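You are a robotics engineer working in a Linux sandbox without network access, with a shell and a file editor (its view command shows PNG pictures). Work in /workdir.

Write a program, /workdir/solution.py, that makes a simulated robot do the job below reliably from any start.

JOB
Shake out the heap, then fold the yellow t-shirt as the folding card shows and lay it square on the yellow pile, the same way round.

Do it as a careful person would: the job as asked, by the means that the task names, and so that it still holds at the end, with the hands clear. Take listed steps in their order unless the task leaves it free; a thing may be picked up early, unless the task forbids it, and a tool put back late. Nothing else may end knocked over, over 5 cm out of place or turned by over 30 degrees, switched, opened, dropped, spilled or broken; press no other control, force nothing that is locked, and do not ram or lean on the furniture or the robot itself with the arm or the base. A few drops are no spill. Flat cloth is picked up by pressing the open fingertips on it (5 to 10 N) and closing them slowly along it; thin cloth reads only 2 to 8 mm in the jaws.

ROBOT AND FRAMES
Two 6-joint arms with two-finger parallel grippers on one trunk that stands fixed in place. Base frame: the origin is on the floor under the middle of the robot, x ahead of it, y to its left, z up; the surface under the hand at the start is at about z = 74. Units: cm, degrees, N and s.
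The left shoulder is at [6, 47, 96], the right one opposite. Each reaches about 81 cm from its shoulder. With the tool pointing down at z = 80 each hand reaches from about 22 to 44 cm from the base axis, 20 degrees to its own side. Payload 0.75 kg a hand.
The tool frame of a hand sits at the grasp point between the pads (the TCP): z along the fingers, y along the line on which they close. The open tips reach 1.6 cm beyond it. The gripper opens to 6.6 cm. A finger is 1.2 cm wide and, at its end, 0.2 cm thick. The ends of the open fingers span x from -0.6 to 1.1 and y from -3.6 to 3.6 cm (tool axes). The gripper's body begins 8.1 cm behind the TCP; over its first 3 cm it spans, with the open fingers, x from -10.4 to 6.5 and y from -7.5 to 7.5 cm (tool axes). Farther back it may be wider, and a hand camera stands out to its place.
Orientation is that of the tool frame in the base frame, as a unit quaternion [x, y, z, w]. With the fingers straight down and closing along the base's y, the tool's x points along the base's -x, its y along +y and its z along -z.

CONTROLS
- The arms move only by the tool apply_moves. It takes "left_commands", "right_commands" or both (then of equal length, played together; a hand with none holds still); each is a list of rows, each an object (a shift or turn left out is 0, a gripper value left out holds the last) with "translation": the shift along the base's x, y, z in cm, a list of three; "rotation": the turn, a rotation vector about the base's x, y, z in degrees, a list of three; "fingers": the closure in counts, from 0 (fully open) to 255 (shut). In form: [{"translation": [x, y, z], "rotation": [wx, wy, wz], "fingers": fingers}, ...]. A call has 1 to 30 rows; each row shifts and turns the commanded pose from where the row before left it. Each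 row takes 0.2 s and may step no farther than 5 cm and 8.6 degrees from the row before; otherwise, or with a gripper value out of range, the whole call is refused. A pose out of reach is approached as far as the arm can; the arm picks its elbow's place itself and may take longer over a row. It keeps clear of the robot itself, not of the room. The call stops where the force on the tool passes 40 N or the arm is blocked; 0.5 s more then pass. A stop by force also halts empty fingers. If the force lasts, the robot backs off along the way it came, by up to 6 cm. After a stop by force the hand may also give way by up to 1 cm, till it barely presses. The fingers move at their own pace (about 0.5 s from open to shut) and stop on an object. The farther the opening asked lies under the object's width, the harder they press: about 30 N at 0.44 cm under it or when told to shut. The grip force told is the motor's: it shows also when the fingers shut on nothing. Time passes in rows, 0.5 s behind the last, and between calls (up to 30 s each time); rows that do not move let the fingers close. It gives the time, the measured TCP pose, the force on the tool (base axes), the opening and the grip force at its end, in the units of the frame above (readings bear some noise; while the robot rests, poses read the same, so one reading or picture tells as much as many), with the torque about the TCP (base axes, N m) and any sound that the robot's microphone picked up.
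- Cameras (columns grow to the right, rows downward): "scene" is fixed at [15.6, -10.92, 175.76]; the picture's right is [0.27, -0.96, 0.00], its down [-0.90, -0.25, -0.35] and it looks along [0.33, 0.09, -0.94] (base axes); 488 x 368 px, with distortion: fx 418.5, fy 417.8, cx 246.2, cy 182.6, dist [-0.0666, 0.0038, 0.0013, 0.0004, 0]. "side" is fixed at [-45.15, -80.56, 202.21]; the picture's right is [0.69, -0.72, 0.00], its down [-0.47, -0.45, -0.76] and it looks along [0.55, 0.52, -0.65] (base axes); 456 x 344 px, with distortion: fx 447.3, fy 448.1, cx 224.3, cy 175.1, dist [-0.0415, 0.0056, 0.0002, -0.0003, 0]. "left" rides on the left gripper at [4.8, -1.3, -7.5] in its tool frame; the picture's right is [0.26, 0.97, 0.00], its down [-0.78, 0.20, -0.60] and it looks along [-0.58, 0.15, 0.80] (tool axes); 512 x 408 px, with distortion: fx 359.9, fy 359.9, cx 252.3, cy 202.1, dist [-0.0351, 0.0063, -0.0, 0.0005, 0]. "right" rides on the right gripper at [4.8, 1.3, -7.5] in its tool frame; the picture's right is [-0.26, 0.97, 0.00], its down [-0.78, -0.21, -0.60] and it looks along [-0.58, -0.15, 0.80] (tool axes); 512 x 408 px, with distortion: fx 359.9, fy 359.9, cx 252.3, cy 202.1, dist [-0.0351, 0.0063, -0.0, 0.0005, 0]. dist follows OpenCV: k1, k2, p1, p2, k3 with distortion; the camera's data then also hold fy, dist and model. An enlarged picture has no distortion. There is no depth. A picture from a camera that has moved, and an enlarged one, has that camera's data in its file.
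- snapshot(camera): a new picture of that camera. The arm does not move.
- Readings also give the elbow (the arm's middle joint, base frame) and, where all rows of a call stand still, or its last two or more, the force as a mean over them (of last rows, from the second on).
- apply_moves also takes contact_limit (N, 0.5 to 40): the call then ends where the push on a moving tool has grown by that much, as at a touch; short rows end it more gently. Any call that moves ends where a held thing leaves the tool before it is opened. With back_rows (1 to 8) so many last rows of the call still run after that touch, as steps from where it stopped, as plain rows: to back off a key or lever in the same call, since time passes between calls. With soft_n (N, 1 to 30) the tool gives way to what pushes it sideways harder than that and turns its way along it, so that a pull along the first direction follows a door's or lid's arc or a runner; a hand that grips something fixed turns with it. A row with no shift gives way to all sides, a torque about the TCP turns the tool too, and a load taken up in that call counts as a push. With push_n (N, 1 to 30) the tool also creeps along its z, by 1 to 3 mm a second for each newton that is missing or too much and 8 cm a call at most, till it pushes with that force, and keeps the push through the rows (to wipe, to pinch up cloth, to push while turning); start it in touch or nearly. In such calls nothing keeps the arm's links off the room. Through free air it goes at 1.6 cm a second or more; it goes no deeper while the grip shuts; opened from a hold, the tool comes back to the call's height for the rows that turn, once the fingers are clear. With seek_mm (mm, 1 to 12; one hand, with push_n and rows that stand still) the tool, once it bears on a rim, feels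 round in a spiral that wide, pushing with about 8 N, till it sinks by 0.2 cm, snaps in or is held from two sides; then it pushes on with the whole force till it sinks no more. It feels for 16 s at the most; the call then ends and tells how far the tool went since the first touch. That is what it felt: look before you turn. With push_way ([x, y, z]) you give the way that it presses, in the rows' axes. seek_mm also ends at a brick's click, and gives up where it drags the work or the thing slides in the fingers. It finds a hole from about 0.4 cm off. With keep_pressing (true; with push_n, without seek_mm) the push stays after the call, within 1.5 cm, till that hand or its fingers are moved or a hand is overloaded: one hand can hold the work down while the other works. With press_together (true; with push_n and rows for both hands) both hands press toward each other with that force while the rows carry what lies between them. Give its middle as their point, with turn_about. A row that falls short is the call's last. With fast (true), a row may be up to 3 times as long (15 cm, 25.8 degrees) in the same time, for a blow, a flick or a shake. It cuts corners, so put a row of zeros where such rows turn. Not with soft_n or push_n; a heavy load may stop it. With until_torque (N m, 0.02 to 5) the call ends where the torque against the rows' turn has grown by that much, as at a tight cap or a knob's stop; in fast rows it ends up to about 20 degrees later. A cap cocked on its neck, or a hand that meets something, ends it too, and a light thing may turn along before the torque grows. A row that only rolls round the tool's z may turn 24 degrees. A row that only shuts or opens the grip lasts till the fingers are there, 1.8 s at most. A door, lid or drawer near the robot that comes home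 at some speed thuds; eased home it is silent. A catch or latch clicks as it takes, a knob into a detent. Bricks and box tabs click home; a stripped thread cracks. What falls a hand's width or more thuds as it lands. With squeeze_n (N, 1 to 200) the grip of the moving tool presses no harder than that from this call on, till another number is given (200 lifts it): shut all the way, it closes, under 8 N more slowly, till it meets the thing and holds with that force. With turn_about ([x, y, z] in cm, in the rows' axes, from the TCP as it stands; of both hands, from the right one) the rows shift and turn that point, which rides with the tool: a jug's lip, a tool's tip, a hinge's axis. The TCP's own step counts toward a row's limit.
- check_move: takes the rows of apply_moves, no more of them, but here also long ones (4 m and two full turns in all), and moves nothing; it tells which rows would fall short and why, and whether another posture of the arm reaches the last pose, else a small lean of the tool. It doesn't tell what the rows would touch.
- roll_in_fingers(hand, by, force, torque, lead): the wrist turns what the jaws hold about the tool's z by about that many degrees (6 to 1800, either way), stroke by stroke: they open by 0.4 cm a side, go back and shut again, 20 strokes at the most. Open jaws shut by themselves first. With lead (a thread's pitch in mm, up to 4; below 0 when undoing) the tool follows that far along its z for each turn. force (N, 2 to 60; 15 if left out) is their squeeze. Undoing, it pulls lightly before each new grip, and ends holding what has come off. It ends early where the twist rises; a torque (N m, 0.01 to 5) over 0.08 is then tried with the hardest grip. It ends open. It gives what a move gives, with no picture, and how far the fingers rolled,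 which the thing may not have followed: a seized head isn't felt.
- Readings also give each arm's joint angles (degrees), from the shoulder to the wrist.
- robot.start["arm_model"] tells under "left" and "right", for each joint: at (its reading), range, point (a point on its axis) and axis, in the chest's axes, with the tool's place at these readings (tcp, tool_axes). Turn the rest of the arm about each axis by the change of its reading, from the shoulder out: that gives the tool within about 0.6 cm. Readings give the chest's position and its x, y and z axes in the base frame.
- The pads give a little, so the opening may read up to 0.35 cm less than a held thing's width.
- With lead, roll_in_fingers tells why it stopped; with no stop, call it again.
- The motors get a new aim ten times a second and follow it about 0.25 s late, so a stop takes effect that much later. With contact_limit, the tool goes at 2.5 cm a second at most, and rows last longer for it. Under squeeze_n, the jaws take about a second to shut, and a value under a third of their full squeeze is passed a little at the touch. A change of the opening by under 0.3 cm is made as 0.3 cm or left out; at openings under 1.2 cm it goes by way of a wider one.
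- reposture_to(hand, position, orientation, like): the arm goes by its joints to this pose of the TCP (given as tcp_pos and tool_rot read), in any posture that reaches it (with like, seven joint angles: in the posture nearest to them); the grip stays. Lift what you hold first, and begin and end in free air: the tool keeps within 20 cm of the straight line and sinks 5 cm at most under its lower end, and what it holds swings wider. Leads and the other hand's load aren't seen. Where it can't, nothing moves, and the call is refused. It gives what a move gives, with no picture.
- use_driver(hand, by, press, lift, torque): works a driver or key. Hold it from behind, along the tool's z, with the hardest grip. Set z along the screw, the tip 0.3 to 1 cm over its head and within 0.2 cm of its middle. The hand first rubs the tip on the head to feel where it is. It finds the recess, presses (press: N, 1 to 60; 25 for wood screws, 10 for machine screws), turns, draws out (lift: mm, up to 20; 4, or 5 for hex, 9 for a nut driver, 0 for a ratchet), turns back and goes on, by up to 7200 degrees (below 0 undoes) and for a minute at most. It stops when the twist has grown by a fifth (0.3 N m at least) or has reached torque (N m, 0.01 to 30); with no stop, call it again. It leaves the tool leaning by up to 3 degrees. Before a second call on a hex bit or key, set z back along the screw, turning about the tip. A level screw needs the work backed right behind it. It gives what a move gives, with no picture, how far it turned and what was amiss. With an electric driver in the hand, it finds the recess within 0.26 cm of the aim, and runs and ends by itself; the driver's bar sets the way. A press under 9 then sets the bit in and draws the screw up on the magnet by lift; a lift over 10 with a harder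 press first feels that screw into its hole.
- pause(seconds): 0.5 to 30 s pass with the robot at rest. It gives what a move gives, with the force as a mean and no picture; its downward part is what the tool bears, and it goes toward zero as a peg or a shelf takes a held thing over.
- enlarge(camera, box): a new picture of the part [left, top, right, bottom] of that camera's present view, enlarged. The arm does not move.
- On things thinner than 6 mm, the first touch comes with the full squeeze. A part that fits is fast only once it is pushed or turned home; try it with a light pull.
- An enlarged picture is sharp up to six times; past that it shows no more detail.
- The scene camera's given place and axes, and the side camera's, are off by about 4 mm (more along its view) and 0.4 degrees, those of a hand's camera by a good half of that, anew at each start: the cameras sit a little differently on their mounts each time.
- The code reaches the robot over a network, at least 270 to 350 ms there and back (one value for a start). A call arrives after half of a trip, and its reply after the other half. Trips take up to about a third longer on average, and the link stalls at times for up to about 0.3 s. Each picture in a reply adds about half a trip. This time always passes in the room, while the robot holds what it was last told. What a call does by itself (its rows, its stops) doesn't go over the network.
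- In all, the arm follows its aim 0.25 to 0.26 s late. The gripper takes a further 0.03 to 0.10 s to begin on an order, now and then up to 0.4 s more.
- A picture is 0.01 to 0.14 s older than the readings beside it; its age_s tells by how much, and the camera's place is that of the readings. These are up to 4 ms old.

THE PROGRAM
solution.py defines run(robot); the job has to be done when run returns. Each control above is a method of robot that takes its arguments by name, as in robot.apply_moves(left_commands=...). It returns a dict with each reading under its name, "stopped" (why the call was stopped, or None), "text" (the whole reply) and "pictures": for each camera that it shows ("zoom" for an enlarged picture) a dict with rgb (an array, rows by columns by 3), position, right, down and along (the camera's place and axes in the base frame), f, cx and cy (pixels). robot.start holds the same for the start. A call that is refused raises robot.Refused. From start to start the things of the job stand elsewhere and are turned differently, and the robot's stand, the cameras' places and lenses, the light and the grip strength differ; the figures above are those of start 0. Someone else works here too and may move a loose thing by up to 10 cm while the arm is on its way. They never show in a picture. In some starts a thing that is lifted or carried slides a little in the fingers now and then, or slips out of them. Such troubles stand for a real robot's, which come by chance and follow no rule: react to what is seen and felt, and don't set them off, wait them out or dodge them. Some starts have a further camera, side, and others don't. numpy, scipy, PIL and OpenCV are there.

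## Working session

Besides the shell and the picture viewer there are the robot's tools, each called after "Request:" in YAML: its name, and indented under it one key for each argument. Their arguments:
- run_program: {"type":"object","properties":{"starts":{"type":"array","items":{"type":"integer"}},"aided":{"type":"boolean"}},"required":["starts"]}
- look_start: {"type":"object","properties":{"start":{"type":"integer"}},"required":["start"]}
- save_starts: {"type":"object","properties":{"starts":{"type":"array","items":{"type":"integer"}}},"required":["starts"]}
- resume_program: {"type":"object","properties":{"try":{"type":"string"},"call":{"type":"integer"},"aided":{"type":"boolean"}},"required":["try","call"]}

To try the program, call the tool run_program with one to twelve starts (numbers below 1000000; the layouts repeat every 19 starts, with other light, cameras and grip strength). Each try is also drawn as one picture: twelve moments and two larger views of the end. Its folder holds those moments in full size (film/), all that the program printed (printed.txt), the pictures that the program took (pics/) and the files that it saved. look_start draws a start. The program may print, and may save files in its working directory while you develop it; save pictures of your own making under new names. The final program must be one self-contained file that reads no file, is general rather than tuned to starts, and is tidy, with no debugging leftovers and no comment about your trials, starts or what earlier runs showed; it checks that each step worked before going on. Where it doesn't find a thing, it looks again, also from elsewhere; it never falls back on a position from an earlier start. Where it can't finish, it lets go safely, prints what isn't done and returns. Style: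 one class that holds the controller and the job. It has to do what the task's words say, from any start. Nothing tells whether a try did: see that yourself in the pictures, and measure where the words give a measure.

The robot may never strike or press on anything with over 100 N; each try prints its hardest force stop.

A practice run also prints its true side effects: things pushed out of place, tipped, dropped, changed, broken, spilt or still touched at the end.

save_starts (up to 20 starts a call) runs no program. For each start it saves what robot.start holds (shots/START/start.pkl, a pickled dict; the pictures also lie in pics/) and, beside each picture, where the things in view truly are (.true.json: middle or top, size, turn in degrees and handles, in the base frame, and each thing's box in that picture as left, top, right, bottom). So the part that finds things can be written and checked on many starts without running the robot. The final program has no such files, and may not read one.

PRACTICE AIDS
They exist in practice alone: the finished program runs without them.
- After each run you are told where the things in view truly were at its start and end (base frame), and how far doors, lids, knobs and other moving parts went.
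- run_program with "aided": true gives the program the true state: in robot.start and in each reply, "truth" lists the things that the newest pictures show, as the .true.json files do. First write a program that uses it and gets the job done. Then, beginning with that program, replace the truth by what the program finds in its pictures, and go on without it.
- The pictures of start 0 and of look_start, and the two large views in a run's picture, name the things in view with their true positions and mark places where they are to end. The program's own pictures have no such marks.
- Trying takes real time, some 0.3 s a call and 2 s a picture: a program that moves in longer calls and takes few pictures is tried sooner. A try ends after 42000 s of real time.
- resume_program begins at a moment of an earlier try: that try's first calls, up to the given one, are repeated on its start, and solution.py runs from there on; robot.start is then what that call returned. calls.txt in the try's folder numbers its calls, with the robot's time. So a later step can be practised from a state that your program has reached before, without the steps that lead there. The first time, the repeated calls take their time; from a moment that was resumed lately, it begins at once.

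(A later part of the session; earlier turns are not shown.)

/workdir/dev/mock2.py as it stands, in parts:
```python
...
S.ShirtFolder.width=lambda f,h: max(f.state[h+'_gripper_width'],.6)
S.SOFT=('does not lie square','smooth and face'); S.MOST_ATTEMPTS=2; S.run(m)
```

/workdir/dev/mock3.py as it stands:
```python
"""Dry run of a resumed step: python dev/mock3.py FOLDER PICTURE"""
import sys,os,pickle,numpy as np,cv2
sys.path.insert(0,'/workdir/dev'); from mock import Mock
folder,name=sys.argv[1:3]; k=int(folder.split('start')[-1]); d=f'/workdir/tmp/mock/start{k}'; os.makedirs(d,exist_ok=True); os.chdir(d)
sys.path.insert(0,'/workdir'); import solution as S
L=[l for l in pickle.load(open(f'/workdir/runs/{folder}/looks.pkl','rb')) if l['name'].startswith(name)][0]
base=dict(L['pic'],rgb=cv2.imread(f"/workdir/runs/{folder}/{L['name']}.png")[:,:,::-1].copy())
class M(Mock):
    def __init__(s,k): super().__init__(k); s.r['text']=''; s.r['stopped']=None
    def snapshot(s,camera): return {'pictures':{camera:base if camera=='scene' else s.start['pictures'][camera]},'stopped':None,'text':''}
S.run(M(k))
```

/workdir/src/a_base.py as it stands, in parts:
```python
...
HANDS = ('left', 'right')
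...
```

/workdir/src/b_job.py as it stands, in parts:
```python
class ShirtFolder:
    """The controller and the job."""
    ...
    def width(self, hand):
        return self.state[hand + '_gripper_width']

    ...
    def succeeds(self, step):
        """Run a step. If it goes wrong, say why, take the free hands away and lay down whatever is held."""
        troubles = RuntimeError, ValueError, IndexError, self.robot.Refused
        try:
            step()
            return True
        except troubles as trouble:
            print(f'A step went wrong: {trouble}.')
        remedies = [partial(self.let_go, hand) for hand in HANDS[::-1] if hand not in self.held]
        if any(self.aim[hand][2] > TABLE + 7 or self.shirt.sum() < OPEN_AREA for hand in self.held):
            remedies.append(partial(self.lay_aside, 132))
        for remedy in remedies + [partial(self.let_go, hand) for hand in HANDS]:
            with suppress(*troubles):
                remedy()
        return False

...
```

View /workdir/tmp/a.png

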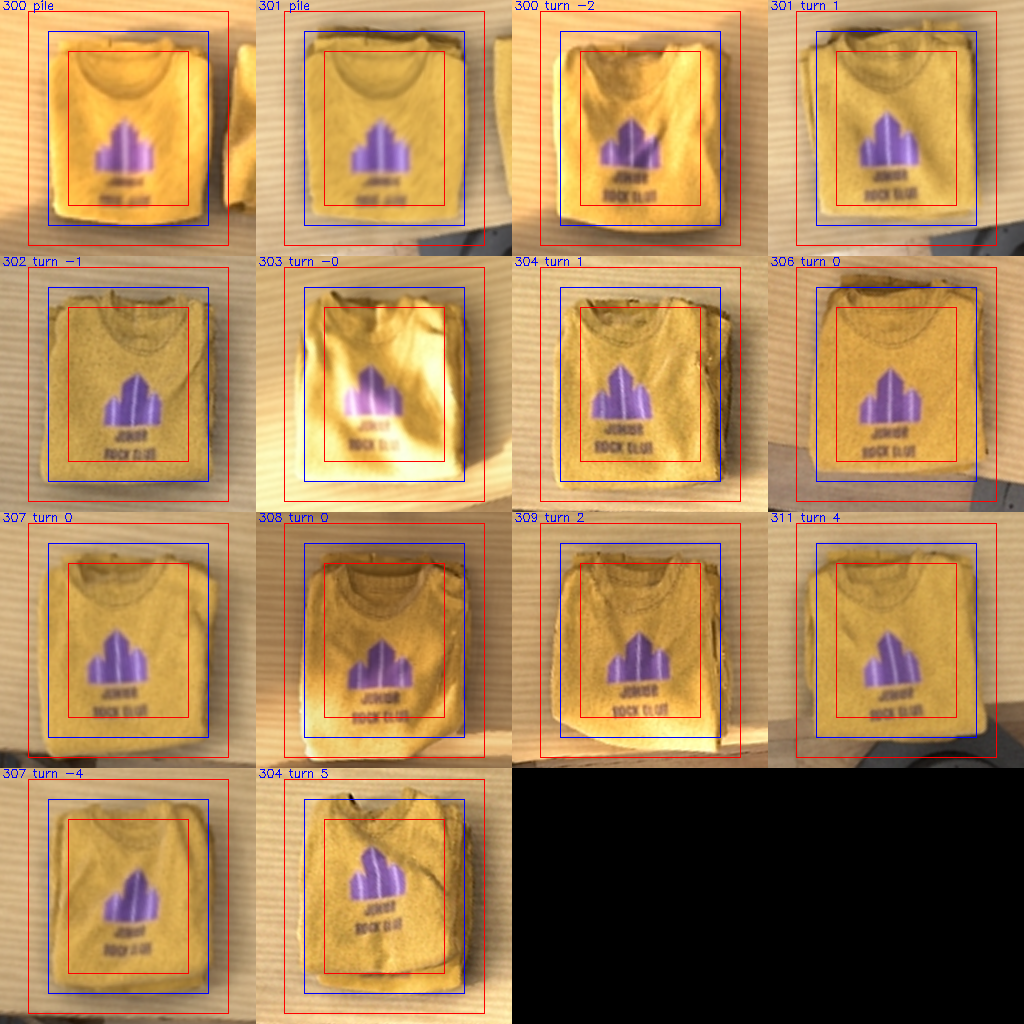

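```bash
cd /workdir && cat src/a_base.py
```

```text
"""Shake out a t-shirt, fold it as the card shows and lay it square on its pile.

Lengths are in cm and angles in degrees. A hand's pose is six numbers: the place
of its fingertips, the lean of its fingers (a vector in the table's plane) and
its twist (the bearing of the side that faces away from its camera).
"""
from contextlib import suppress
from functools import partial
from itertools import islice, product
from types import SimpleNamespace

import cv2
import numpy as np
from scipy import ndimage
from scipy.spatial import cKDTree
from scipy.spatial.transform import Rotation
from scipy.stats import theilslopes

HANDS = ('left', 'right')
MOST_ATTEMPTS, PATIENCE = 12, 2100  # No new attempt begins after so many seconds.
TABLE = 74.0
UP, RISE = np.eye(3)[2], np.eye(6)[2]
ROBOT_FRONT, FURTHEST, DECK_EDGE = 19.4, 70.0, (18.0, 82.0)
SHOULDER = {'left': np.array([6.0, 47.0, 96.0]), 'right': np.array([6.0, -47.0, 96.0])}
PARKED = {'left': (20, 62, 104), 'right': (20, -66, 104)}
UPPER_ARM, FOREARM, HAND, FINGERTIP = 30.6, 30.0, 21.6, 1.6
FULL_OPENING, PLAIN_SPEED = 6.6, 4.5
FINGERS_DOWN = Rotation.from_quat([0, 1, 0, 0])
LEANS = np.array(sorted(np.arange(-60, 130.5, 0.5), key=abs))

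# Likely errors: five joints of each arm, then the scene camera's place and direction.
ERROR_SIZES = np.r_[np.radians([1.5, 1.0, 1.0, 3.5, 2.0] * 2), [0.4] * 3, np.radians([0.4] * 3)]

# The flat shirt, as (across, toward the collar) from the middle between its sleeve tips.
HALF_OUTLINE = np.array([(0, 10.6), (5.8, 12.5), (14.7, 8.8), (21, 5), (26, 0),
                         (21, -7.8), (17, -7), (17, -35), (0, -35)])
OUTLINE = np.vstack([HALF_OUTLINE, HALF_OUTLINE[-2::-1] * (-1, 1)])
SLEEVE_TIP, HEM_CORNER, MID_SHOULDER = HALF_OUTLINE[4], HALF_OUTLINE[7], np.array([12, 9.9])

# A folded shirt, as (across, toward the collar) from its middle.
FOLDED_HALF = np.array([10.1, 12.2])
PRINT_SPOT = np.array([0.4, -3.1])
PILE_SKEW = -3.5
PILE_TOP = TABLE + 4.1

# Pictures are redrawn as top views on this grid.
PIXELS, FAR_LEFT, GRID_SHAPE = 5, np.array([90.0, 65.0]), (400, 680)
OPEN_AREA = 750 * PIXELS ** 2


def expect(condition, complaint):
    if not condition:
        raise RuntimeError(complaint)


def norm(v):
    return np.linalg.norm(v, axis=-1)


def unit(v):
    return np.asarray(v, float) / np.maximum(norm(v), 1e-9)[..., None]


def heading(angle):
    return np.stack([np.cos(np.radians(angle)), np.sin(np.radians(angle))], -1)


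def bearing(v):
    return np.degrees(np.arctan2(v[1], v[0]))


def wrap(angle, period=360):
    return (angle + period / 2) % period - period / 2


def at(point, z):
    return np.array([point[0], point[1], z], float)


def axes(angle):
    """Rows: a shirt's across and collar directions, when its collar points along angle."""
    return np.array([heading(angle + 90), heading(angle)])


def place(local, frame):
    """From a shirt's own coordinates to the table's; frame is (x, y, collar bearing)."""
    return frame[:2] + np.asarray(local) @ axes(frame[2])


def local(points, frame):
    return (np.asarray(points)[..., :2] - frame[:2]) @ axes(frame[2]).T


# ---------------------------------------------------------------- arm geometry

def swing(lean):
    lean = np.asarray(lean, float)
    return Rotation.from_rotvec(np.stack([lean[..., 1], -lean[..., 0], 0 * lean[..., 0]], -1), degrees=True)


def lean_of(direction):
    return unit(direction[:2]) * np.degrees(np.arctan2(norm(direction[:2]), -direction[2]))


def orientation(pose):
    return swing(pose[3:5]) * Rotation.from_euler('z', pose[5], degrees=True) * FINGERS_DOWN


def outward(hand, point):
    return bearing(np.asarray(point)[:2] - SHOULDER[hand][:2])


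def limbs(hand, tip, direction):
    """The wrist as seen from the shoulder, and the forearm's direction."""
    wrist = tip - HAND * direction - SHOULDER[hand]
    span = norm(wrist)
    bend = np.arccos(np.clip((FOREARM ** 2 + span ** 2 - UPPER_ARM ** 2) / (2 * FOREARM * span), -1, 1))
    pitch = (np.arctan2(wrist[..., 2], norm(wrist[..., :2])) - bend)[..., None]
    return wrist, np.concatenate([unit(wrist[..., :2]) * np.cos(pitch), np.sin(pitch)], -1)


def arm_can(hand, tip, leans, stretch=57.5):
    """For each lean: the arm reaches tip, and its wrist stays bent downward."""
    direction = swing(leans).apply(-UP)
    wrist, forearm = limbs(hand, tip, direction)
    straight = (direction * forearm).sum(-1)
    downward = (np.cross(forearm, direction) * np.cross(UP, wrist)).sum(-1) > 0
    return ((norm(wrist) <= stretch) & (norm(wrist[..., :2]) > 14) & downward
            & (straight < np.cos(np.radians(15))) & (straight > -0.4))


def wrist_turn(hand, pose):
    """The angle of an arm's last joint."""
    rotation, roughly = orientation(pose), pose[5] - outward(hand, pose)
    direction = rotation.apply(UP)
    x, y, _ = rotation.inv().apply(np.cross(limbs(hand, pose[:3], direction)[1], direction))
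    return roughly + wrap(bearing((y, -x)) - roughly)


def within_reach(hand, pose):
    """The nearest pose that the arm can take: leaning first, and only then falling short."""
    pose = np.array(pose, float)
    for _ in range(200):
        away = pose[:3] - SHOULDER[hand]
        leans = pose[3:5] + LEANS[:, None] * unit(away[:2])
        for stretch in (57.5, 58.2, 58.8):
            possible = arm_can(hand, pose[:3], leans, stretch)
            if possible.any():
                pose[3:5] = leans[possible.argmax()]
                turn = wrist_turn(hand, pose)
                pose[5] += np.clip(turn, -168, 168) - turn
                return pose
        pose[:2] -= 0.25 * unit(away[:2]) * np.sign(norm(away) - 45)
    return pose


def bulk(hand, pose):
    """Balls that enclose a gripper and its forearm: their middles and radii."""
    rotation = orientation(pose)
    wrist, forearm = limbs(hand, pose[:3], rotation.apply(UP))
    gripper = pose[:3] + rotation.apply([(0, 0, -11), (0, 0, -16), (-8, 0, -11.5)])
    middles = np.vstack([gripper, SHOULDER[hand] + wrist - np.array([[0], [8], [16]]) * forearm])
    return middles, np.array([6.3, 6.3, 3.2, 5, 4.5, 4.5])


def off_deck(pose):
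    """How far a gripper stays from the deck that carries the arms."""
    own = (-8, 0, -11.5), (5, 0, -9.5), (0, 5, -11.2), (0, -5, -11.2), (0, 0, -18)
    parts = pose[:3] + orientation(pose).apply(own)
    return (norm(np.maximum(parts[:, ::2] - DECK_EDGE, 0)) - (3.2, 2, 3.2, 3.2, 5)).min()


def off_body(pose):
    """Whether a gripper at the table's height keeps the distance that the robot demands from its own body."""
    return pose[0] + orientation(pose).apply([(0.5, 4, -8), (0.5, -4, -8)])[:, 0].min() > 21.2


def clearance(one, other):
    return (norm(one[0][:, None] - other[0]) - one[1][:, None] - other[1]).min()


def kept_apart(poses):
    """Poses for both hands, with the grippers leaning away from each other as far as is needed."""
    poses = {hand: within_reach(hand, pose) for hand, pose in poses.items()}
    for _ in range(20):
        left, right = (bulk(hand, poses[hand]) for hand in HANDS)
        if clearance(left, right) > 1.2:
            break
        apart = unit((left[0][0] - right[0][0])[:2]) + (0, 1)
        for hand, sign in zip(HANDS, (-1, 1)):
            leaned = within_reach(hand, poses[hand] + np.r_[0, 0, 0, 2 * sign * apart, 0])
            if off_deck(leaned) > 1:
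                poses[hand] = leaned
    return poses


def resampled(route, where, marks=None):
    marks = np.linspace(0, 1, len(route)) if marks is None else marks
    return np.stack([np.interp(where, marks, column) for column in np.transpose(route)], -1)


def arc(start, end, height):
    """Poses from start to end along half an ellipse."""
    angle = np.linspace(0, np.pi, 13)[1:, None]
    return start + (end - start) * (1 - np.cos(angle)) / 2 + np.sin(angle) * height * RISE


def trailing(length, height, friction=0.7):
    """How far behind a hand the end of a cloth lies, when the hand draws it over the table at that height."""
    middle = length + friction * height
    lying = middle - np.sqrt(middle ** 2 - length ** 2 + height ** 2)
    tension = friction * lying + 1e-6
    return lying + tension * np.arcsinh((length - lying) / tension)


def error_terms(hand, tip, direction, camera):
    """How errors of the arms' joints and of the camera's mount shift a hand in the picture, and turn it."""
    wrist, forearm = limbs(hand, tip, direction)
    level = unit(np.cross(UP, wrist))
    joint_axes = np.array([UP, level, level, forearm, unit(np.cross(forearm, direction))])
    pivots = SHOULDER[hand] + np.array([0 * UP, 0 * UP, wrist - FOREARM * forearm, wrist, wrist])
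    own = slice(5 * HANDS.index(hand), 5 * HANDS.index(hand) + 5)
    shift, turn = np.zeros((2, 3, len(ERROR_SIZES)))
    shift[:, own], turn[:, own] = np.cross(joint_axes, tip - pivots).T, joint_axes.T
    ray = tip - camera
    shift[:, 10:] = np.hstack([np.eye(3), np.cross(np.eye(3), ray).T])
    return shift[:2] - np.outer(ray[:2] / ray[2], shift[2]), turn


def fit_errors(terms, measured):
    """The most plausible errors that explain the measurements; stray ones count for little."""
    terms, measured = np.array(terms) * ERROR_SIZES / 0.12, np.array(measured) / 0.12
    weight = np.ones(len(measured))
    for _ in range(10):
        errors = np.linalg.solve(terms.T * weight @ terms + np.eye(len(ERROR_SIZES)), terms.T * weight @ measured)
        weight = 1 / (1 + ((terms @ errors - measured) / 2) ** 2)
    return errors * ERROR_SIZES


# ---------------------------------------------------------------- pictures

def to_cell(points):
    return ((FAR_LEFT - np.asarray(points)[..., :2]) * PIXELS)[..., ::-1]


def from_cell(cells):
    return FAR_LEFT - np.asarray(cells)[..., ::-1] / PIXELS


GRID = from_cell(np.stack(np.meshgrid(np.arange(GRID_SHAPE[1]), np.arange(GRID_SHAPE[0])), -1))


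def sample(image, points):
    cells = np.moveaxis(to_cell(points)[..., ::-1], -1, 0)
    return ndimage.map_coordinates(image.astype(np.float32), cells.reshape(2, -1), order=1).reshape(cells.shape[1:])


def disc(radius):
    size = 2 * round(radius * PIXELS) + 1
    return cv2.getStructuringElement(cv2.MORPH_ELLIPSE, (size, size))


def grow(mask, radius):
    return cv2.dilate(mask.astype(np.uint8), disc(radius)) > 0


def shrink(mask, radius):
    return cv2.erode(mask.astype(np.uint8), disc(radius)) > 0


def depth_in(mask):
    """Distance from the mask's border: positive inside it, negative outside."""
    inside, outside = (cv2.distanceTransform(m.astype(np.uint8), cv2.DIST_L2, 5) for m in (mask, ~mask))
    return (inside - outside - np.where(mask, 0.5, -0.5)) / PIXELS


def largest(mask):
    labels, count = ndimage.label(mask)
    return labels == 1 + np.bincount(labels.ravel())[1:].argmax() if count else mask


def border(mask):
    return mask & ~ndimage.binary_erosion(mask)


def normals(mask, points):
    """The ways out of a mask at points on its border."""
    down, right = np.gradient(ndimage.gaussian_filter(depth_in(mask), 0.8 * PIXELS))
    return unit(np.stack([sample(down, points), sample(right, points)], -1))


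def cloth_in(view):
    printed = grow(view.purple, 0.6) & grow(view.yellow, 6)
    cloth = ndimage.binary_fill_holes(shrink(grow(view.yellow, 0.4), 0.4) | printed)
    return cloth & (GRID[..., 0] > ROBOT_FRONT) & (GRID[..., 0] < FURTHEST)


def project(picture, points):
    offset = np.asarray(points, float) - picture['position']
    x, y = (offset @ picture[axis] / (offset @ picture['along']) for axis in ('right', 'down'))
    if picture.get('dist') is not None:
        k1, k2, p1, p2, k3 = picture['dist']
        r2 = x * x + y * y
        gain = 1 + k1 * r2 + k2 * r2 ** 2 + k3 * r2 ** 3
        x, y = (x * gain + 2 * p1 * x * y + p2 * (r2 + 2 * x * x),
                y * gain + p1 * (r2 + 2 * y * y) + 2 * p2 * x * y)
    return np.stack([picture['f'] * x + picture['cx'], picture.get('fy', picture['f']) * y + picture['cy']], -1)


def wood_tint(green, tint, seen):
    """The table's tint at each brightness: it fades where sunlight nearly blinds the camera."""
    even = ndimage.maximum_filter(green, 7) - ndimage.minimum_filter(green, 7) < 0.13 * green
    plain = seen & even & (green > 60)
    counts = np.histogram2d(green[plain], tint[plain], [np.arange(0, 261, 4), np.arange(0.1, 0.581, 0.01)])[0]
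    counts = ndimage.gaussian_filter(counts, (0.7, 1.2))
    commonest = 11 + counts[:, 11:].sum(0).argmax()
    first = counts[:, commonest].argmax()
    ridge = np.zeros(len(counts))
    for levels in (range(first, len(counts)), range(first, -1, -1)):
        index = commonest
        for level in levels:
            lowest = max(index - 4, 0)
            near = counts[level, lowest:index + 4]
            if near.max() > 4:
                index = lowest + near.argmax()
            ridge[level] = 0.105 + 0.01 * index
    return np.interp(green, np.arange(2, 260, 4), ndimage.gaussian_filter1d(ridge, 1))


def glaring_cloth(glare, cloth, blue):
    """The glare that lies on cloth: an edge parts it from the table, and it is not just as bright as that."""
    near = glare & (depth_in(cloth) > -9) & (GRID[..., 0] < FURTHEST - 10)
    calm = shrink(ndimage.gaussian_gradient_magnitude(np.log(blue), 2) < 0.015, 0.2) & ~cloth
    table = ndimage.binary_propagation(calm & ~grow(near | cloth, 1.2), mask=calm)
    brightest = ndimage.maximum_filter(ndimage.gaussian_filter(blue, 2) * table, 6 * PIXELS)
    alike = (blue > 0.86 * brightest) & (blue < 1.05 * brightest) & ~cloth
    steady = (abs(ndimage.gaussian_filter(np.log(blue), (1, 3), order=(0, 1))) < 0.011) & ~cloth
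    strips = ndimage.binary_opening(steady, np.ones((2, 14 * PIXELS)))
    near &= ~grow(ndimage.binary_propagation(table, mask=table | alike | strips), 0.4)
    patches = grow(shrink(grow(cloth | near, 1.0), 1.8), 1.0) & grow(shrink(near, 0.2), 1.6)
    return ndimage.binary_propagation(cloth, mask=cloth | patches)


def cloth_threshold(excess, steepness):
    """How much yellower than the table cloth has to be: it pales where a camera looks along it into the light."""
    strongest = ndimage.maximum_filter(ndimage.gaussian_filter(excess, 3), 12 * PIXELS)
    lowered = np.clip(np.maximum(0.32 * steepness - 0.07, 0.32 * strongest), 0.085, 0.19)
    return np.where(strongest > 0.21, lowered, 0.19)


def top_view(picture, z=TABLE + 0.4):
    """The picture as seen from straight above at height z, sorted by colour."""
    points = np.dstack([GRID, np.full(GRID_SHAPE, z)])
    pixels, rays = project(picture, points).astype(np.float32), unit(points - picture['position'])
    ahead = rays @ picture['along'] > 0.6
    seen = ahead & ((pixels > 1) & (pixels < np.array(picture['rgb'].shape[1::-1]) - 2)).all(-1)
    rgb = cv2.remap(picture['rgb'], pixels[..., 0], pixels[..., 1], cv2.INTER_LINEAR, borderMode=cv2.BORDER_REPLICATE)
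    red, green, blue = np.moveaxis(cv2.GaussianBlur(rgb.astype(np.float32), (0, 0), 0.9) + 2, -1, 0)
    tint = np.log(green / blue)
    excess = tint - wood_tint(green, tint, seen)
    white = max(np.percentile(green[seen], 99.9), 215)
    warm = seen & (red > 0.96 * np.minimum(green, np.percentile(red[seen], 99.5)))
    enough = cloth_threshold(excess * (warm & (green > 30)), -rays[..., 2])
    tinted = warm & (green > 30) & (excess > np.clip(0.0033 * (white - green), 0.035, enough))
    wood = warm & (green > 45) & ((excess > -0.13) & (tint > 0.14) | (tint > 0.22))
    plain = green[shrink(wood & ~tinted, 1.5) & (abs(excess) < 0.06)]
    glare = warm & (green > min(np.percentile(np.r_[plain, 255], 99.7) + 2, max(white - 14, 224)))
    yellow = tinted & (excess > 0.07)
    doubtful = glaring_cloth(glare | tinted & (green > white - 22), shrink(yellow, 0.3), blue) & ~yellow
    yellow |= doubtful
    purple = seen & (tint < -0.12) & (red > 1.1 * green)
    return SimpleNamespace(rgb=rgb, green=green, seen=seen, yellow=yellow, doubtful=doubtful,
                           wood=wood & ~yellow, purple=purple)


def merged(first, *others):
    """One top view: the others fill in where the first does not reach, and where it takes glare for cloth."""
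    shown = [shrink(first.seen, 0.4)]
    for view in others:
        shown[0] &= ~(first.doubtful & shrink(view.wood & view.seen, 0.6))
        shown.append(shrink(view.seen, 0.4) & (view.wood | view.yellow | view.purple))
    cells = np.argmax(shown, 0), *np.indices(GRID_SHAPE)
    layers = {name: np.array([vars(view)[name] for view in (first, *others)]) for name in vars(first)}
    return SimpleNamespace(**{name: layer[cells] for name, layer in layers.items()})


def find_fingertips(picture, tip, rotation):
    """Where an enlarged picture shows the end of the shut fingers, at the height of tip."""
    red, _, blue = np.moveaxis(cv2.GaussianBlur(picture['rgb'].astype(np.float32), (0, 0), 1.5) + 2, -1, 0)
    warmth, background = np.log(red / blue), np.percentile(red, 70)
    darkest = red <= np.percentile(red, 5)
    grey = (abs(warmth - np.median(warmth[darkest]) - 0.05) < 0.3) & (red < 0.72 * background)
    pixels = np.argwhere(largest(ndimage.binary_opening(grey, iterations=2)))[:, ::-1]
    if len(pixels) < 200:
        return None
    origin, behind, beside = project(picture, [tip, tip - rotation.apply(UP), tip + rotation.apply([1, 0, 0])])
    basis = np.array([origin - behind, beside - origin])
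    along, across = np.linalg.solve(basis.T, (pixels - origin).T)
    end = np.sort(along)[-10]
    across = across[abs(along - end + 0.5) < 0.08]
    if len(across) < 5 or not 1.05 < np.ptp(across) < 2.0:
        return None
    u, v = origin + np.array([end, (across.min() + across.max()) / 2 + 0.1]) @ basis
    ray = (np.array(picture['along']) + np.array(picture['right']) * (u - picture['cx']) / picture['f']
           + np.array(picture['down']) * (v - picture['cy']) / picture['f'])
    found = picture['position'] + ray * (tip[2] - picture['position'][2]) / ray[2]
    return found[:2] if norm(found - tip) < 4.5 else None


def edge_contrast(picture, lines):
    """How sharply the colour changes across each of many lines, where the table lies behind them."""
    view, (x, _, z) = top_view(picture), picture['position']
    deck = x + (DECK_EDGE[0] - x) * (z - TABLE) / (z - DECK_EDGE[1])
    table = (view.wood | view.yellow) & ~grow(shrink(view.yellow, 1), 3) & shrink(view.seen, 1.5)
    counted = sample(table & (GRID[..., 0] > deck + 2.5), lines)[:, 8:] > 0.5
    red, green, blue = np.moveaxis(np.log(view.rgb + 4.0), -1, 0)
    contrast = 0
    for shade, step in ((green, 0.3), (red - green, 0.05), (green - blue, 0.2)):
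        values = sample(shade, lines)
        slope = (np.clip((values[:, 6:-2] - values[:, 2:-6]) / step, -1, 1) * counted).sum(-1)
        further_in = np.roll(slope, -6, 1)
        contrast += (slope - further_in) ** 2 * (abs(slope) > abs(further_in))
    return ndimage.gaussian_filter1d(contrast, 1, 1)


def find_front_edge(pictures, shirt):
    """The table's front edge, as its distance from the robot and the bearing of its normal.

    It is the clearest sharp and straight change of colour between the robot and the shirt;
    where there is none, the table comes right up to the robot.
    """
    angles, distances, along = np.arange(-54.0, 55.0), np.arange(16, 48, 0.25), np.arange(-50.0, 50.0)
    lines = np.array([distances[:, None, None] * heading(a) + along[:, None] * heading(a + 90) for a in angles])
    contrast, distances = sum(edge_contrast(picture, lines) for picture in pictures), distances[4:-4]
    possible = (distances > ROBOT_FRONT) & (distances < (GRID[shrink(shirt, 1)] @ heading(angles).T).min(0)[:, None])
    score = contrast * distances * possible * (contrast == ndimage.maximum_filter(contrast, (5, 9)))
    row, column = np.unravel_index(score.argmax(), score.shape)
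    return (distances[column], angles[row]) if contrast[row, column] > 33 ** 2 else (ROBOT_FRONT, 0)


def find_folded(view, print_spot, near=None):
    """The frame of the folded shirt whose print shows in a view at its height, or None."""
    cloth = ndimage.binary_fill_holes(view.yellow | view.purple)
    evidence = ndimage.gaussian_filter(cloth.astype(np.float32) - (~cloth & view.wood), 1.5)
    steps = np.linspace(-1, 1, 13)[:, None]
    sides = [(steps * (0.5 * sign, 8) + (9.7 * sign + 0.2, 0), (sign, 0)) for sign in (1, -1)]
    sides += [(steps * (7.5, 0) + (0, 11.6 * sign - 0.3), (0, sign)) for sign in (1, -1)]
    rim, away = np.vstack([p for p, _ in sides]), np.repeat([d for _, d in sides], len(steps), 0)
    skew = np.array([0, 0, PILE_SKEW])
    offsets = np.linspace(0.3, 2.1, 7)[:, None, None] * away
    angles = np.arange(-180, 180, 0.5) if near is None else near[2] + np.arange(-50, 50, 0.5)
    labels, count = ndimage.label(view.purple & cloth)
    best, best_score = None, 0.45
    for label in range(1, count + 1):
        spot = GRID[labels == label]
        whole = 18 < len(spot) / PIXELS ** 2 < 42 and view.seen[grow(labels == label, 1)].all()
        if not whole or (near is not None and norm(spot.mean(0) - near[:2]) > 20):
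            continue
        frames = np.array([np.r_[spot.mean(0) - print_spot @ axes(angle), angle] for angle in angles])
        contrast = sample(evidence, np.array([place([rim - offsets, rim + offsets], frame + skew) for frame in frames]))
        score = ndimage.gaussian_filter1d((contrast[:, 0] - contrast[:, 1]).mean((1, 2)) / 2, 3)
        if score.max() > best_score:
            best, best_score = frames[score.argmax()], score.max()
    return best


def register(points, outline, frame, hold_turn=0.0):
    """Fit a frame so that the points lie on the outline. Returns it and the points' distances."""
    tree, frame = cKDTree(outline), np.array(frame, float)
    for scale in np.geomspace(4, 0.7, 60):
        own = local(points, frame)
        distance, nearest = tree.query(own)
        weight = 1 / (1 + (distance / scale) ** 2)
        weight /= weight.sum()
        here, there = own - weight @ own, outline[nearest] - weight @ outline[nearest]
        turn = np.arctan2(weight @ (here[:, 0] * there[:, 1] - here[:, 1] * there[:, 0]),
                          weight @ (here * there).sum(-1) + hold_turn)
        middle = place(weight @ own, frame)
        frame[2] += np.degrees(turn)
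        frame[:2] = middle - (weight @ outline[nearest]) @ axes(frame[2])
    return frame, distance


def traced(corners, step=0.2):
    """Points all along the line through some corners."""
    return np.vstack([np.linspace(a, b, int(norm(b - a) / step) + 1, endpoint=False)
                      for a, b in zip(corners, corners[1:])])


def furthest(points, direction):
    """The corner of a set of points that lies furthest in a direction."""
    reach = points @ unit(direction)
    return points[reach > reach.max() - 0.25].mean(0)


def find_sleeve(shirt, where=True):
    """A flat sleeve with its tip in a region: that tip, its side of the shirt and the collar's bearing; or None."""
    depth, tips, angles = depth_in(shirt), GRID[border(shirt) & where][::3], np.arange(0, 360, 4.0)
    shape = traced(np.vstack([HALF_OUTLINE[1:7], (17, -13)]), 1.0)[3:] - SLEEVE_TIP
    best, least = None, 0.49
    for side in (1, -1):
        turns = np.array([axes(angle) * [[side], [1]] for angle in angles])
        misfit = np.minimum(abs(sample(depth, tips[:, None, None] + shape @ turns)), 2.5).mean(-1)
        misfit += sample(depth, tips[:, None] + (-8, 1) @ turns) < 2
        if misfit.min() < least:
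            tip, turn = np.unravel_index(misfit.argmin(), misfit.shape)
            corner = furthest(GRID[shirt & (norm(GRID - tips[tip]) < 4)], turns[turn, 0])
            best, least = SimpleNamespace(tip=corner, side=side, collar=angles[turn]), misfit.min()
    return best


def loose_corner(shirt):
    """A sleeve's tip, or the far corner of the part that sticks out furthest, or else the cloth's right end."""
    sleeve = find_sleeve(shirt)
    if sleeve:
        return sleeve.tip
    radius = min(5.0, 0.8 * depth_in(shirt).max())
    body = largest(grow(shrink(shirt, radius), radius))
    length = -depth_in(body) * shirt
    if length.max() < 3.2:
        return furthest(GRID[shirt], (0, -1))
    end = GRID.reshape(-1, 2)[length.argmax()]
    part = shirt & (length > 0.4 * length.max()) & (norm(GRID - end) < 9)
    return furthest(GRID[part], unit(end - GRID[body].mean(0)) + (0.9, 0))


def trailing_corner(shirt):
    """The corner that hung lowest, when the shirt has been trailed to the right."""
    return furthest(GRID[shirt], (-0.2, 1))


def free_corner(where, beyond, shirt):
    """The corner that lies free in a region, further ahead than beyond, when the shirt is draped from two others."""
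    sleeve = find_sleeve(shirt, where)
    if sleeve:
        return sleeve.tip
    bluntness = cv2.filter2D(shirt.astype(np.float32), -1, disc(4) / disc(4).sum())
    bluntness[~border(shirt)] = 1
    sharpest = where & (bluntness < 0.355) & (bluntness == ndimage.minimum_filter(bluntness, 5 * PIXELS))
    return min(GRID[sharpest & (GRID[..., 0] > beyond)], key=lambda corner: corner[1],
               default=furthest(GRID[shirt & where], (1, 0.1)))


def far_left_corner(shirt):
    return furthest(GRID[shirt], (1, 1))


def far_part(shirt):
    """Which part of a draped shirt lies furthest from the robot, going by how the cloth widens from there."""
    x, y = GRID[shirt].T
    first, second, third = (np.ptp(y[abs(x - max(x.max() - back, x.min())) < 0.3]) for back in (3, 6, 9))
    return 'sleeve' if second < 27.5 else 'collar' if third - first > 13 else 'hem'


def draped_sleeve(shirt):
    """A sleeve's tip, when the shirt has been draped toward the robot from any two of its corners."""
    return furthest(GRID[shirt], {'sleeve': (1, 0), 'collar': (0.3, 1), 'hem': (-1, 1)}[far_part(shirt)])


def hem_lies_free(beyond, shirt):
    """Whether the shirt is draped from both its sleeves, so that all of its hem lies further ahead than beyond."""
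    return GRID[shirt][:, 0].max() > beyond and far_part(shirt) != 'sleeve' and not find_sleeve(shirt)


def half_spans(frame):
    """How far a folded shirt reaches from its middle along the table's x and y."""
    return FOLDED_HALF @ abs(axes(frame[2]))


def after_push(frame, way, length, turn):
    """Where a folded shirt gets to if it is pushed along the bearing way while it turns steadily."""
    return frame + np.r_[length * heading(way + turn / 2), turn]


def pile_distance(one, other):
    return np.hypot(norm(one[:2] - other[:2]), wrap(one[2] - other[2]) / 5)
```

```bash
cd /workdir && for d in runs/057_*; do echo "== $d"; sed 's/A step went wrong: //' $d/printed.txt | tr '\n' '|'; echo; done; cat tmp/seq.py
```

```text
== runs/057_start300
a part of the shirt is out of reach.|a part of the shirt is out of reach.|a hand did not get where it was sent.|a move was stopped (stopped in row 12 (left hand): the arm was blocked; the commanded pose is now the measured one).|the shirt slipped from the fingers.|the shirt slipped from the fingers.|the shirt is not to be seen.|the shirt slipped from the fingers.|
== runs/057_start301
the shirt does not lie square on the pile.|
== runs/057_start302

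== runs/057_start303
the shirt does not lie open.|some layers slipped from the fingers.|the fingers did not catch the cloth.|
== runs/057_start304
the shirt does not lie smooth and face up on the pile.|
== runs/057_start305
the shirt slipped from the fingers.|the shirt stays rumpled.|some layers slipped from the fingers.|a hand did not get where it was sent.|the fingers did not catch the cloth.|the shirt slipped from the fingers.|the fingers did not catch the cloth.|the shirt did not come to lie open.|Not done: the shirt does not lie neatly folded on its pile.|
== runs/057_start306

== runs/057_start307
the shirt did not come to lie flat.|the shirt does not lie square on the pile.|the shirt did not come to lie open.|some layers slipped from the fingers.|
== runs/057_start308

== runs/057_start309

== runs/057_start310
the shirt stays rumpled.|the shirt slipped from the fingers.|the shirt stays rumpled.|the shirt stays rumpled.|the shirt stays rumpled.|the shirt slipped from the fingers.|the fingers did not catch the cloth.|the shirt stays rumpled.|the shirt stays rumpled.|the shirt stays rumpled.|the shirt stays rumpled.|a hand did not get where it was sent.|Not done: the shirt does not lie neatly folded on its pile.|
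== runs/057_start311

import sys; sys.path.insert(0,'/workdir/tmp')
from fin import *
def timeline(run,k):
    fs=sorted(glob.glob(f'/workdir/runs/{run}_start{k}/pics/*.png'),key=lambda f:int(os.path.basename(f).split('_')[0]))
    fs=[f for f in fs if not os.path.basename(f).startswith('000_')]
    cs=[l.split() for l in open(f'/workdir/runs/{run}_start{k}/calls.txt')]
    cs=[c for c in cs if len(c)>3 and c[3] in('snapshot','enlarge')]
    assert len(cs)==len(fs),(len(cs),len(fs))
    return [(int(c[0]),float(c[1]),f) for c,f in zip(cs,fs)]
def scenes(run,k):
    T=timeline(run,k)
    return [(c,t,f,T[i+1][2]) for i,(c,t,f) in enumerate(T) if f.endswith('scene.png')]
def quick(p,px=2.0,box=(72,16,50,-55),z=74.4):
    X,Y=np.meshgrid(np.arange(box[0],box[1],-1/px),np.arange(box[2],box[3],-1/px),indexing='ij')
    q=project(p,np.dstack([X,Y,np.full(X.shape,z)])).astype(np.float32)
    return cv2.remap(p['rgb'][:,:,::-1].copy(),q[...,0],q[...,1],cv2.INTER_LINEAR)
if __name__=='__main__':
    run=os.environ.get('RUN','057'); px=float(os.environ.get('PX',1.7)); box=eval(os.environ.get('BOX','72,16,50,-55')); ims=[];lab=[]
    for a in sys.argv[1:]:
        k,r=a.split(':'); S=scenes(run,int(k))
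        for part in r.split(','):
            cam=3 if part.endswith('s') else 2; part=part.rstrip('s')
            lo,hi=(part.split('-')*2)[:2] if '-' in part else (part,part)
            for i in range(int(lo),min(int(hi)+1,len(S))):
                im=quick(load(S[i][cam]),px,box); cv2.putText(im,f'{k[-2:]}:{i} {S[i][1]:.0f}s',(2,11),0,0.42,(255,0,0),1); ims.append(im)
        print(k,len(S))
    cv2.imwrite('/workdir/tmp/a.png',montage(ims,int(os.environ.get('COLS',8)),None,1))
```

```bash
cd /workdir && cat > dev/light.py <<'E'


# ================================================================ development only: a log and a real-time guard
import time, builtins, functools
LOG = open('log.txt', 'w', buffering=1)
T0 = time.time()
END = ABS_END if 0 < ABS_END - T0 < WALL or 0 < T0 - ABS_END < 3600 else T0 + WALL
class TimeUp(Exception): pass
def say(*a): builtins.print(*a, file=LOG)
def print(*a): builtins.print(*a); say('!!', *a)
def short(v):
    try: return np.round(np.asarray(v, float), 2).tolist()
    except Exception: return ''
def logged(name, is_phase):
    inner = getattr(ShirtFolder, name)
    @functools.wraps(inner)
    def wrapped(self, *a, **k):
        outer = self.phase
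        if is_phase:
            self.phase = name
            say('==', name, 'look', self.nlook, 'wall', round(time.time() - T0), 't', self.state['time_s'], 'pile', short(self.pile))
        try: result = inner(self, *a, **k)
        finally: self.phase = outer
        if not is_phase or result is not None:
            say('  ', name, '' if result is None else short(result), 'look', self.nlook, 'w', [self.width(h) for h in HANDS])
        return result
    setattr(ShirtFolder, name, wrapped)
ShirtFolder.phase, ShirtFolder.nlook = 'start', 0
for _n in ('survey', 'calibrate', 'attempt', 'shake_out', 'take_side', 'take_first_corner', 'hang_and_trail', 'hang_and_drape', 'spread_out', 'turn_over', 'lay_face_down', 'fold_far_side', 'make_room', 'fold_hem', 'fetch_pile', 'stack', 'return_pile', 'clear_pile', 'lay_aside'):
    logged(_n, True)
for _n in ('pinch', 'hem_lacks', 'ends', 'swing_round', 'print_on_pile', 'offset_on_pile', 'fit_frame', 'near_side_is_in', 'check_stack'):
    logged(_n, False)
_call = ShirtFolder.call
def guarded(self, control, **kw):
    if time.time() > END: raise TimeUp()
    self.nlook += control == 'snapshot' and kw['camera'] == 'scene'
    return _call(self, control, **kw)
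ShirtFolder.call = guarded
def run(robot):
    folder = ShirtFolder(robot)
    say('guard after', round(END - T0))
    try: folder.run()
    except TimeUp: print('CUT OFF by the real-time guard.')
    say('== end', 'look', folder.nlook, 'wall', round(time.time() - T0), 't', folder.state['time_s'], 'pile', short(folder.pile))
E
ABS=$(date -d '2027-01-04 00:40:00 UTC' +%s); (cat src/a_base.py src/b_job.py; echo; echo "WALL, ABS_END = 15500, $ABS"; cat dev/light.py) > solution.py && python -m py_compile solution.py && sed 's/S.MOST_ATTEMPTS=2/S.MOST_ATTEMPTS=1/' dev/mock2.py > dev/mock3.py && timeout 80 python dev/mock3.py 4; tail -22 tmp/mock/start4/log.txt; head -1 tmp/mock/start4/log.txt
for r in 052 055; do echo $r first $(find runs/${r}_* -type f -printf '%TT\n' | sort | head -1) last $(find runs/${r}_* -type f -printf '%TT\n' | sort | tail -1); done
```

```text
A step went wrong: the shirt does not lie square on the pile.
Not done: the shirt does not lie neatly folded on its pile.
   ends [-35.02, 12.38] look 14 w [0.6, 0.6]
   hem_lacks 0.0 look 16 w [0.6, 0.6]
   ends [-11.97, 12.35] look 17 w [3.2094117647058824, 3.2094117647058824]
   fold_hem 24.32 look 17 w [3.2094117647058824, 3.2094117647058824]
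== fetch_pile look 17 wall 18 t 257.9 pile [38.32, 36.46, 5.0]
== stack look 18 wall 19 t 266.4 pile [39.05, 22.48, 1.0]
   ends [-11.97, 12.35] look 18 w [6.6, 3.2094117647058824]
   ends [-11.97, 12.35] look 18 w [6.6, 3.2094117647058824]
   ends [-11.97, 12.35] look 18 w [6.6, 3.2094117647058824]
   pinch  look 18 w [0.6, 0.6]
   ends [-11.97, 12.35] look 18 w [0.6, 0.6]
   ends [-11.97, 12.35] look 18 w [0.6, 0.6]
   ends [-11.97, 12.35] look 18 w [0.6, 0.6]
   swing_round  look 18 w [0.6, 0.6]
   print_on_pile  look 19 w [0.6, 0.6]
   offset_on_pile [0.0, 0.0] look 19 w [0.6, 0.6]
   print_on_pile  look 20 w [4.011764705882353, 3.2094117647058824]
   offset_on_pile [0.0, 0.0] look 20 w [4.011764705882353, 3.2094117647058824]
!! A step went wrong: the shirt does not lie square on the pile.
== return_pile look 20 wall 22 t 325.4 pile [39.05, 22.48, 1.0]
!! Not done: the shirt does not lie neatly folded on its pile.
== end look 21 wall 22 t 335.7 pile [38.81, 36.48, 1.0]
guard after 15500
052 first 00:00:00.0000000000 last 07:01:40.8711924850
055 first 00:00:00.0000000000 last 09:34:17.5387812700
```

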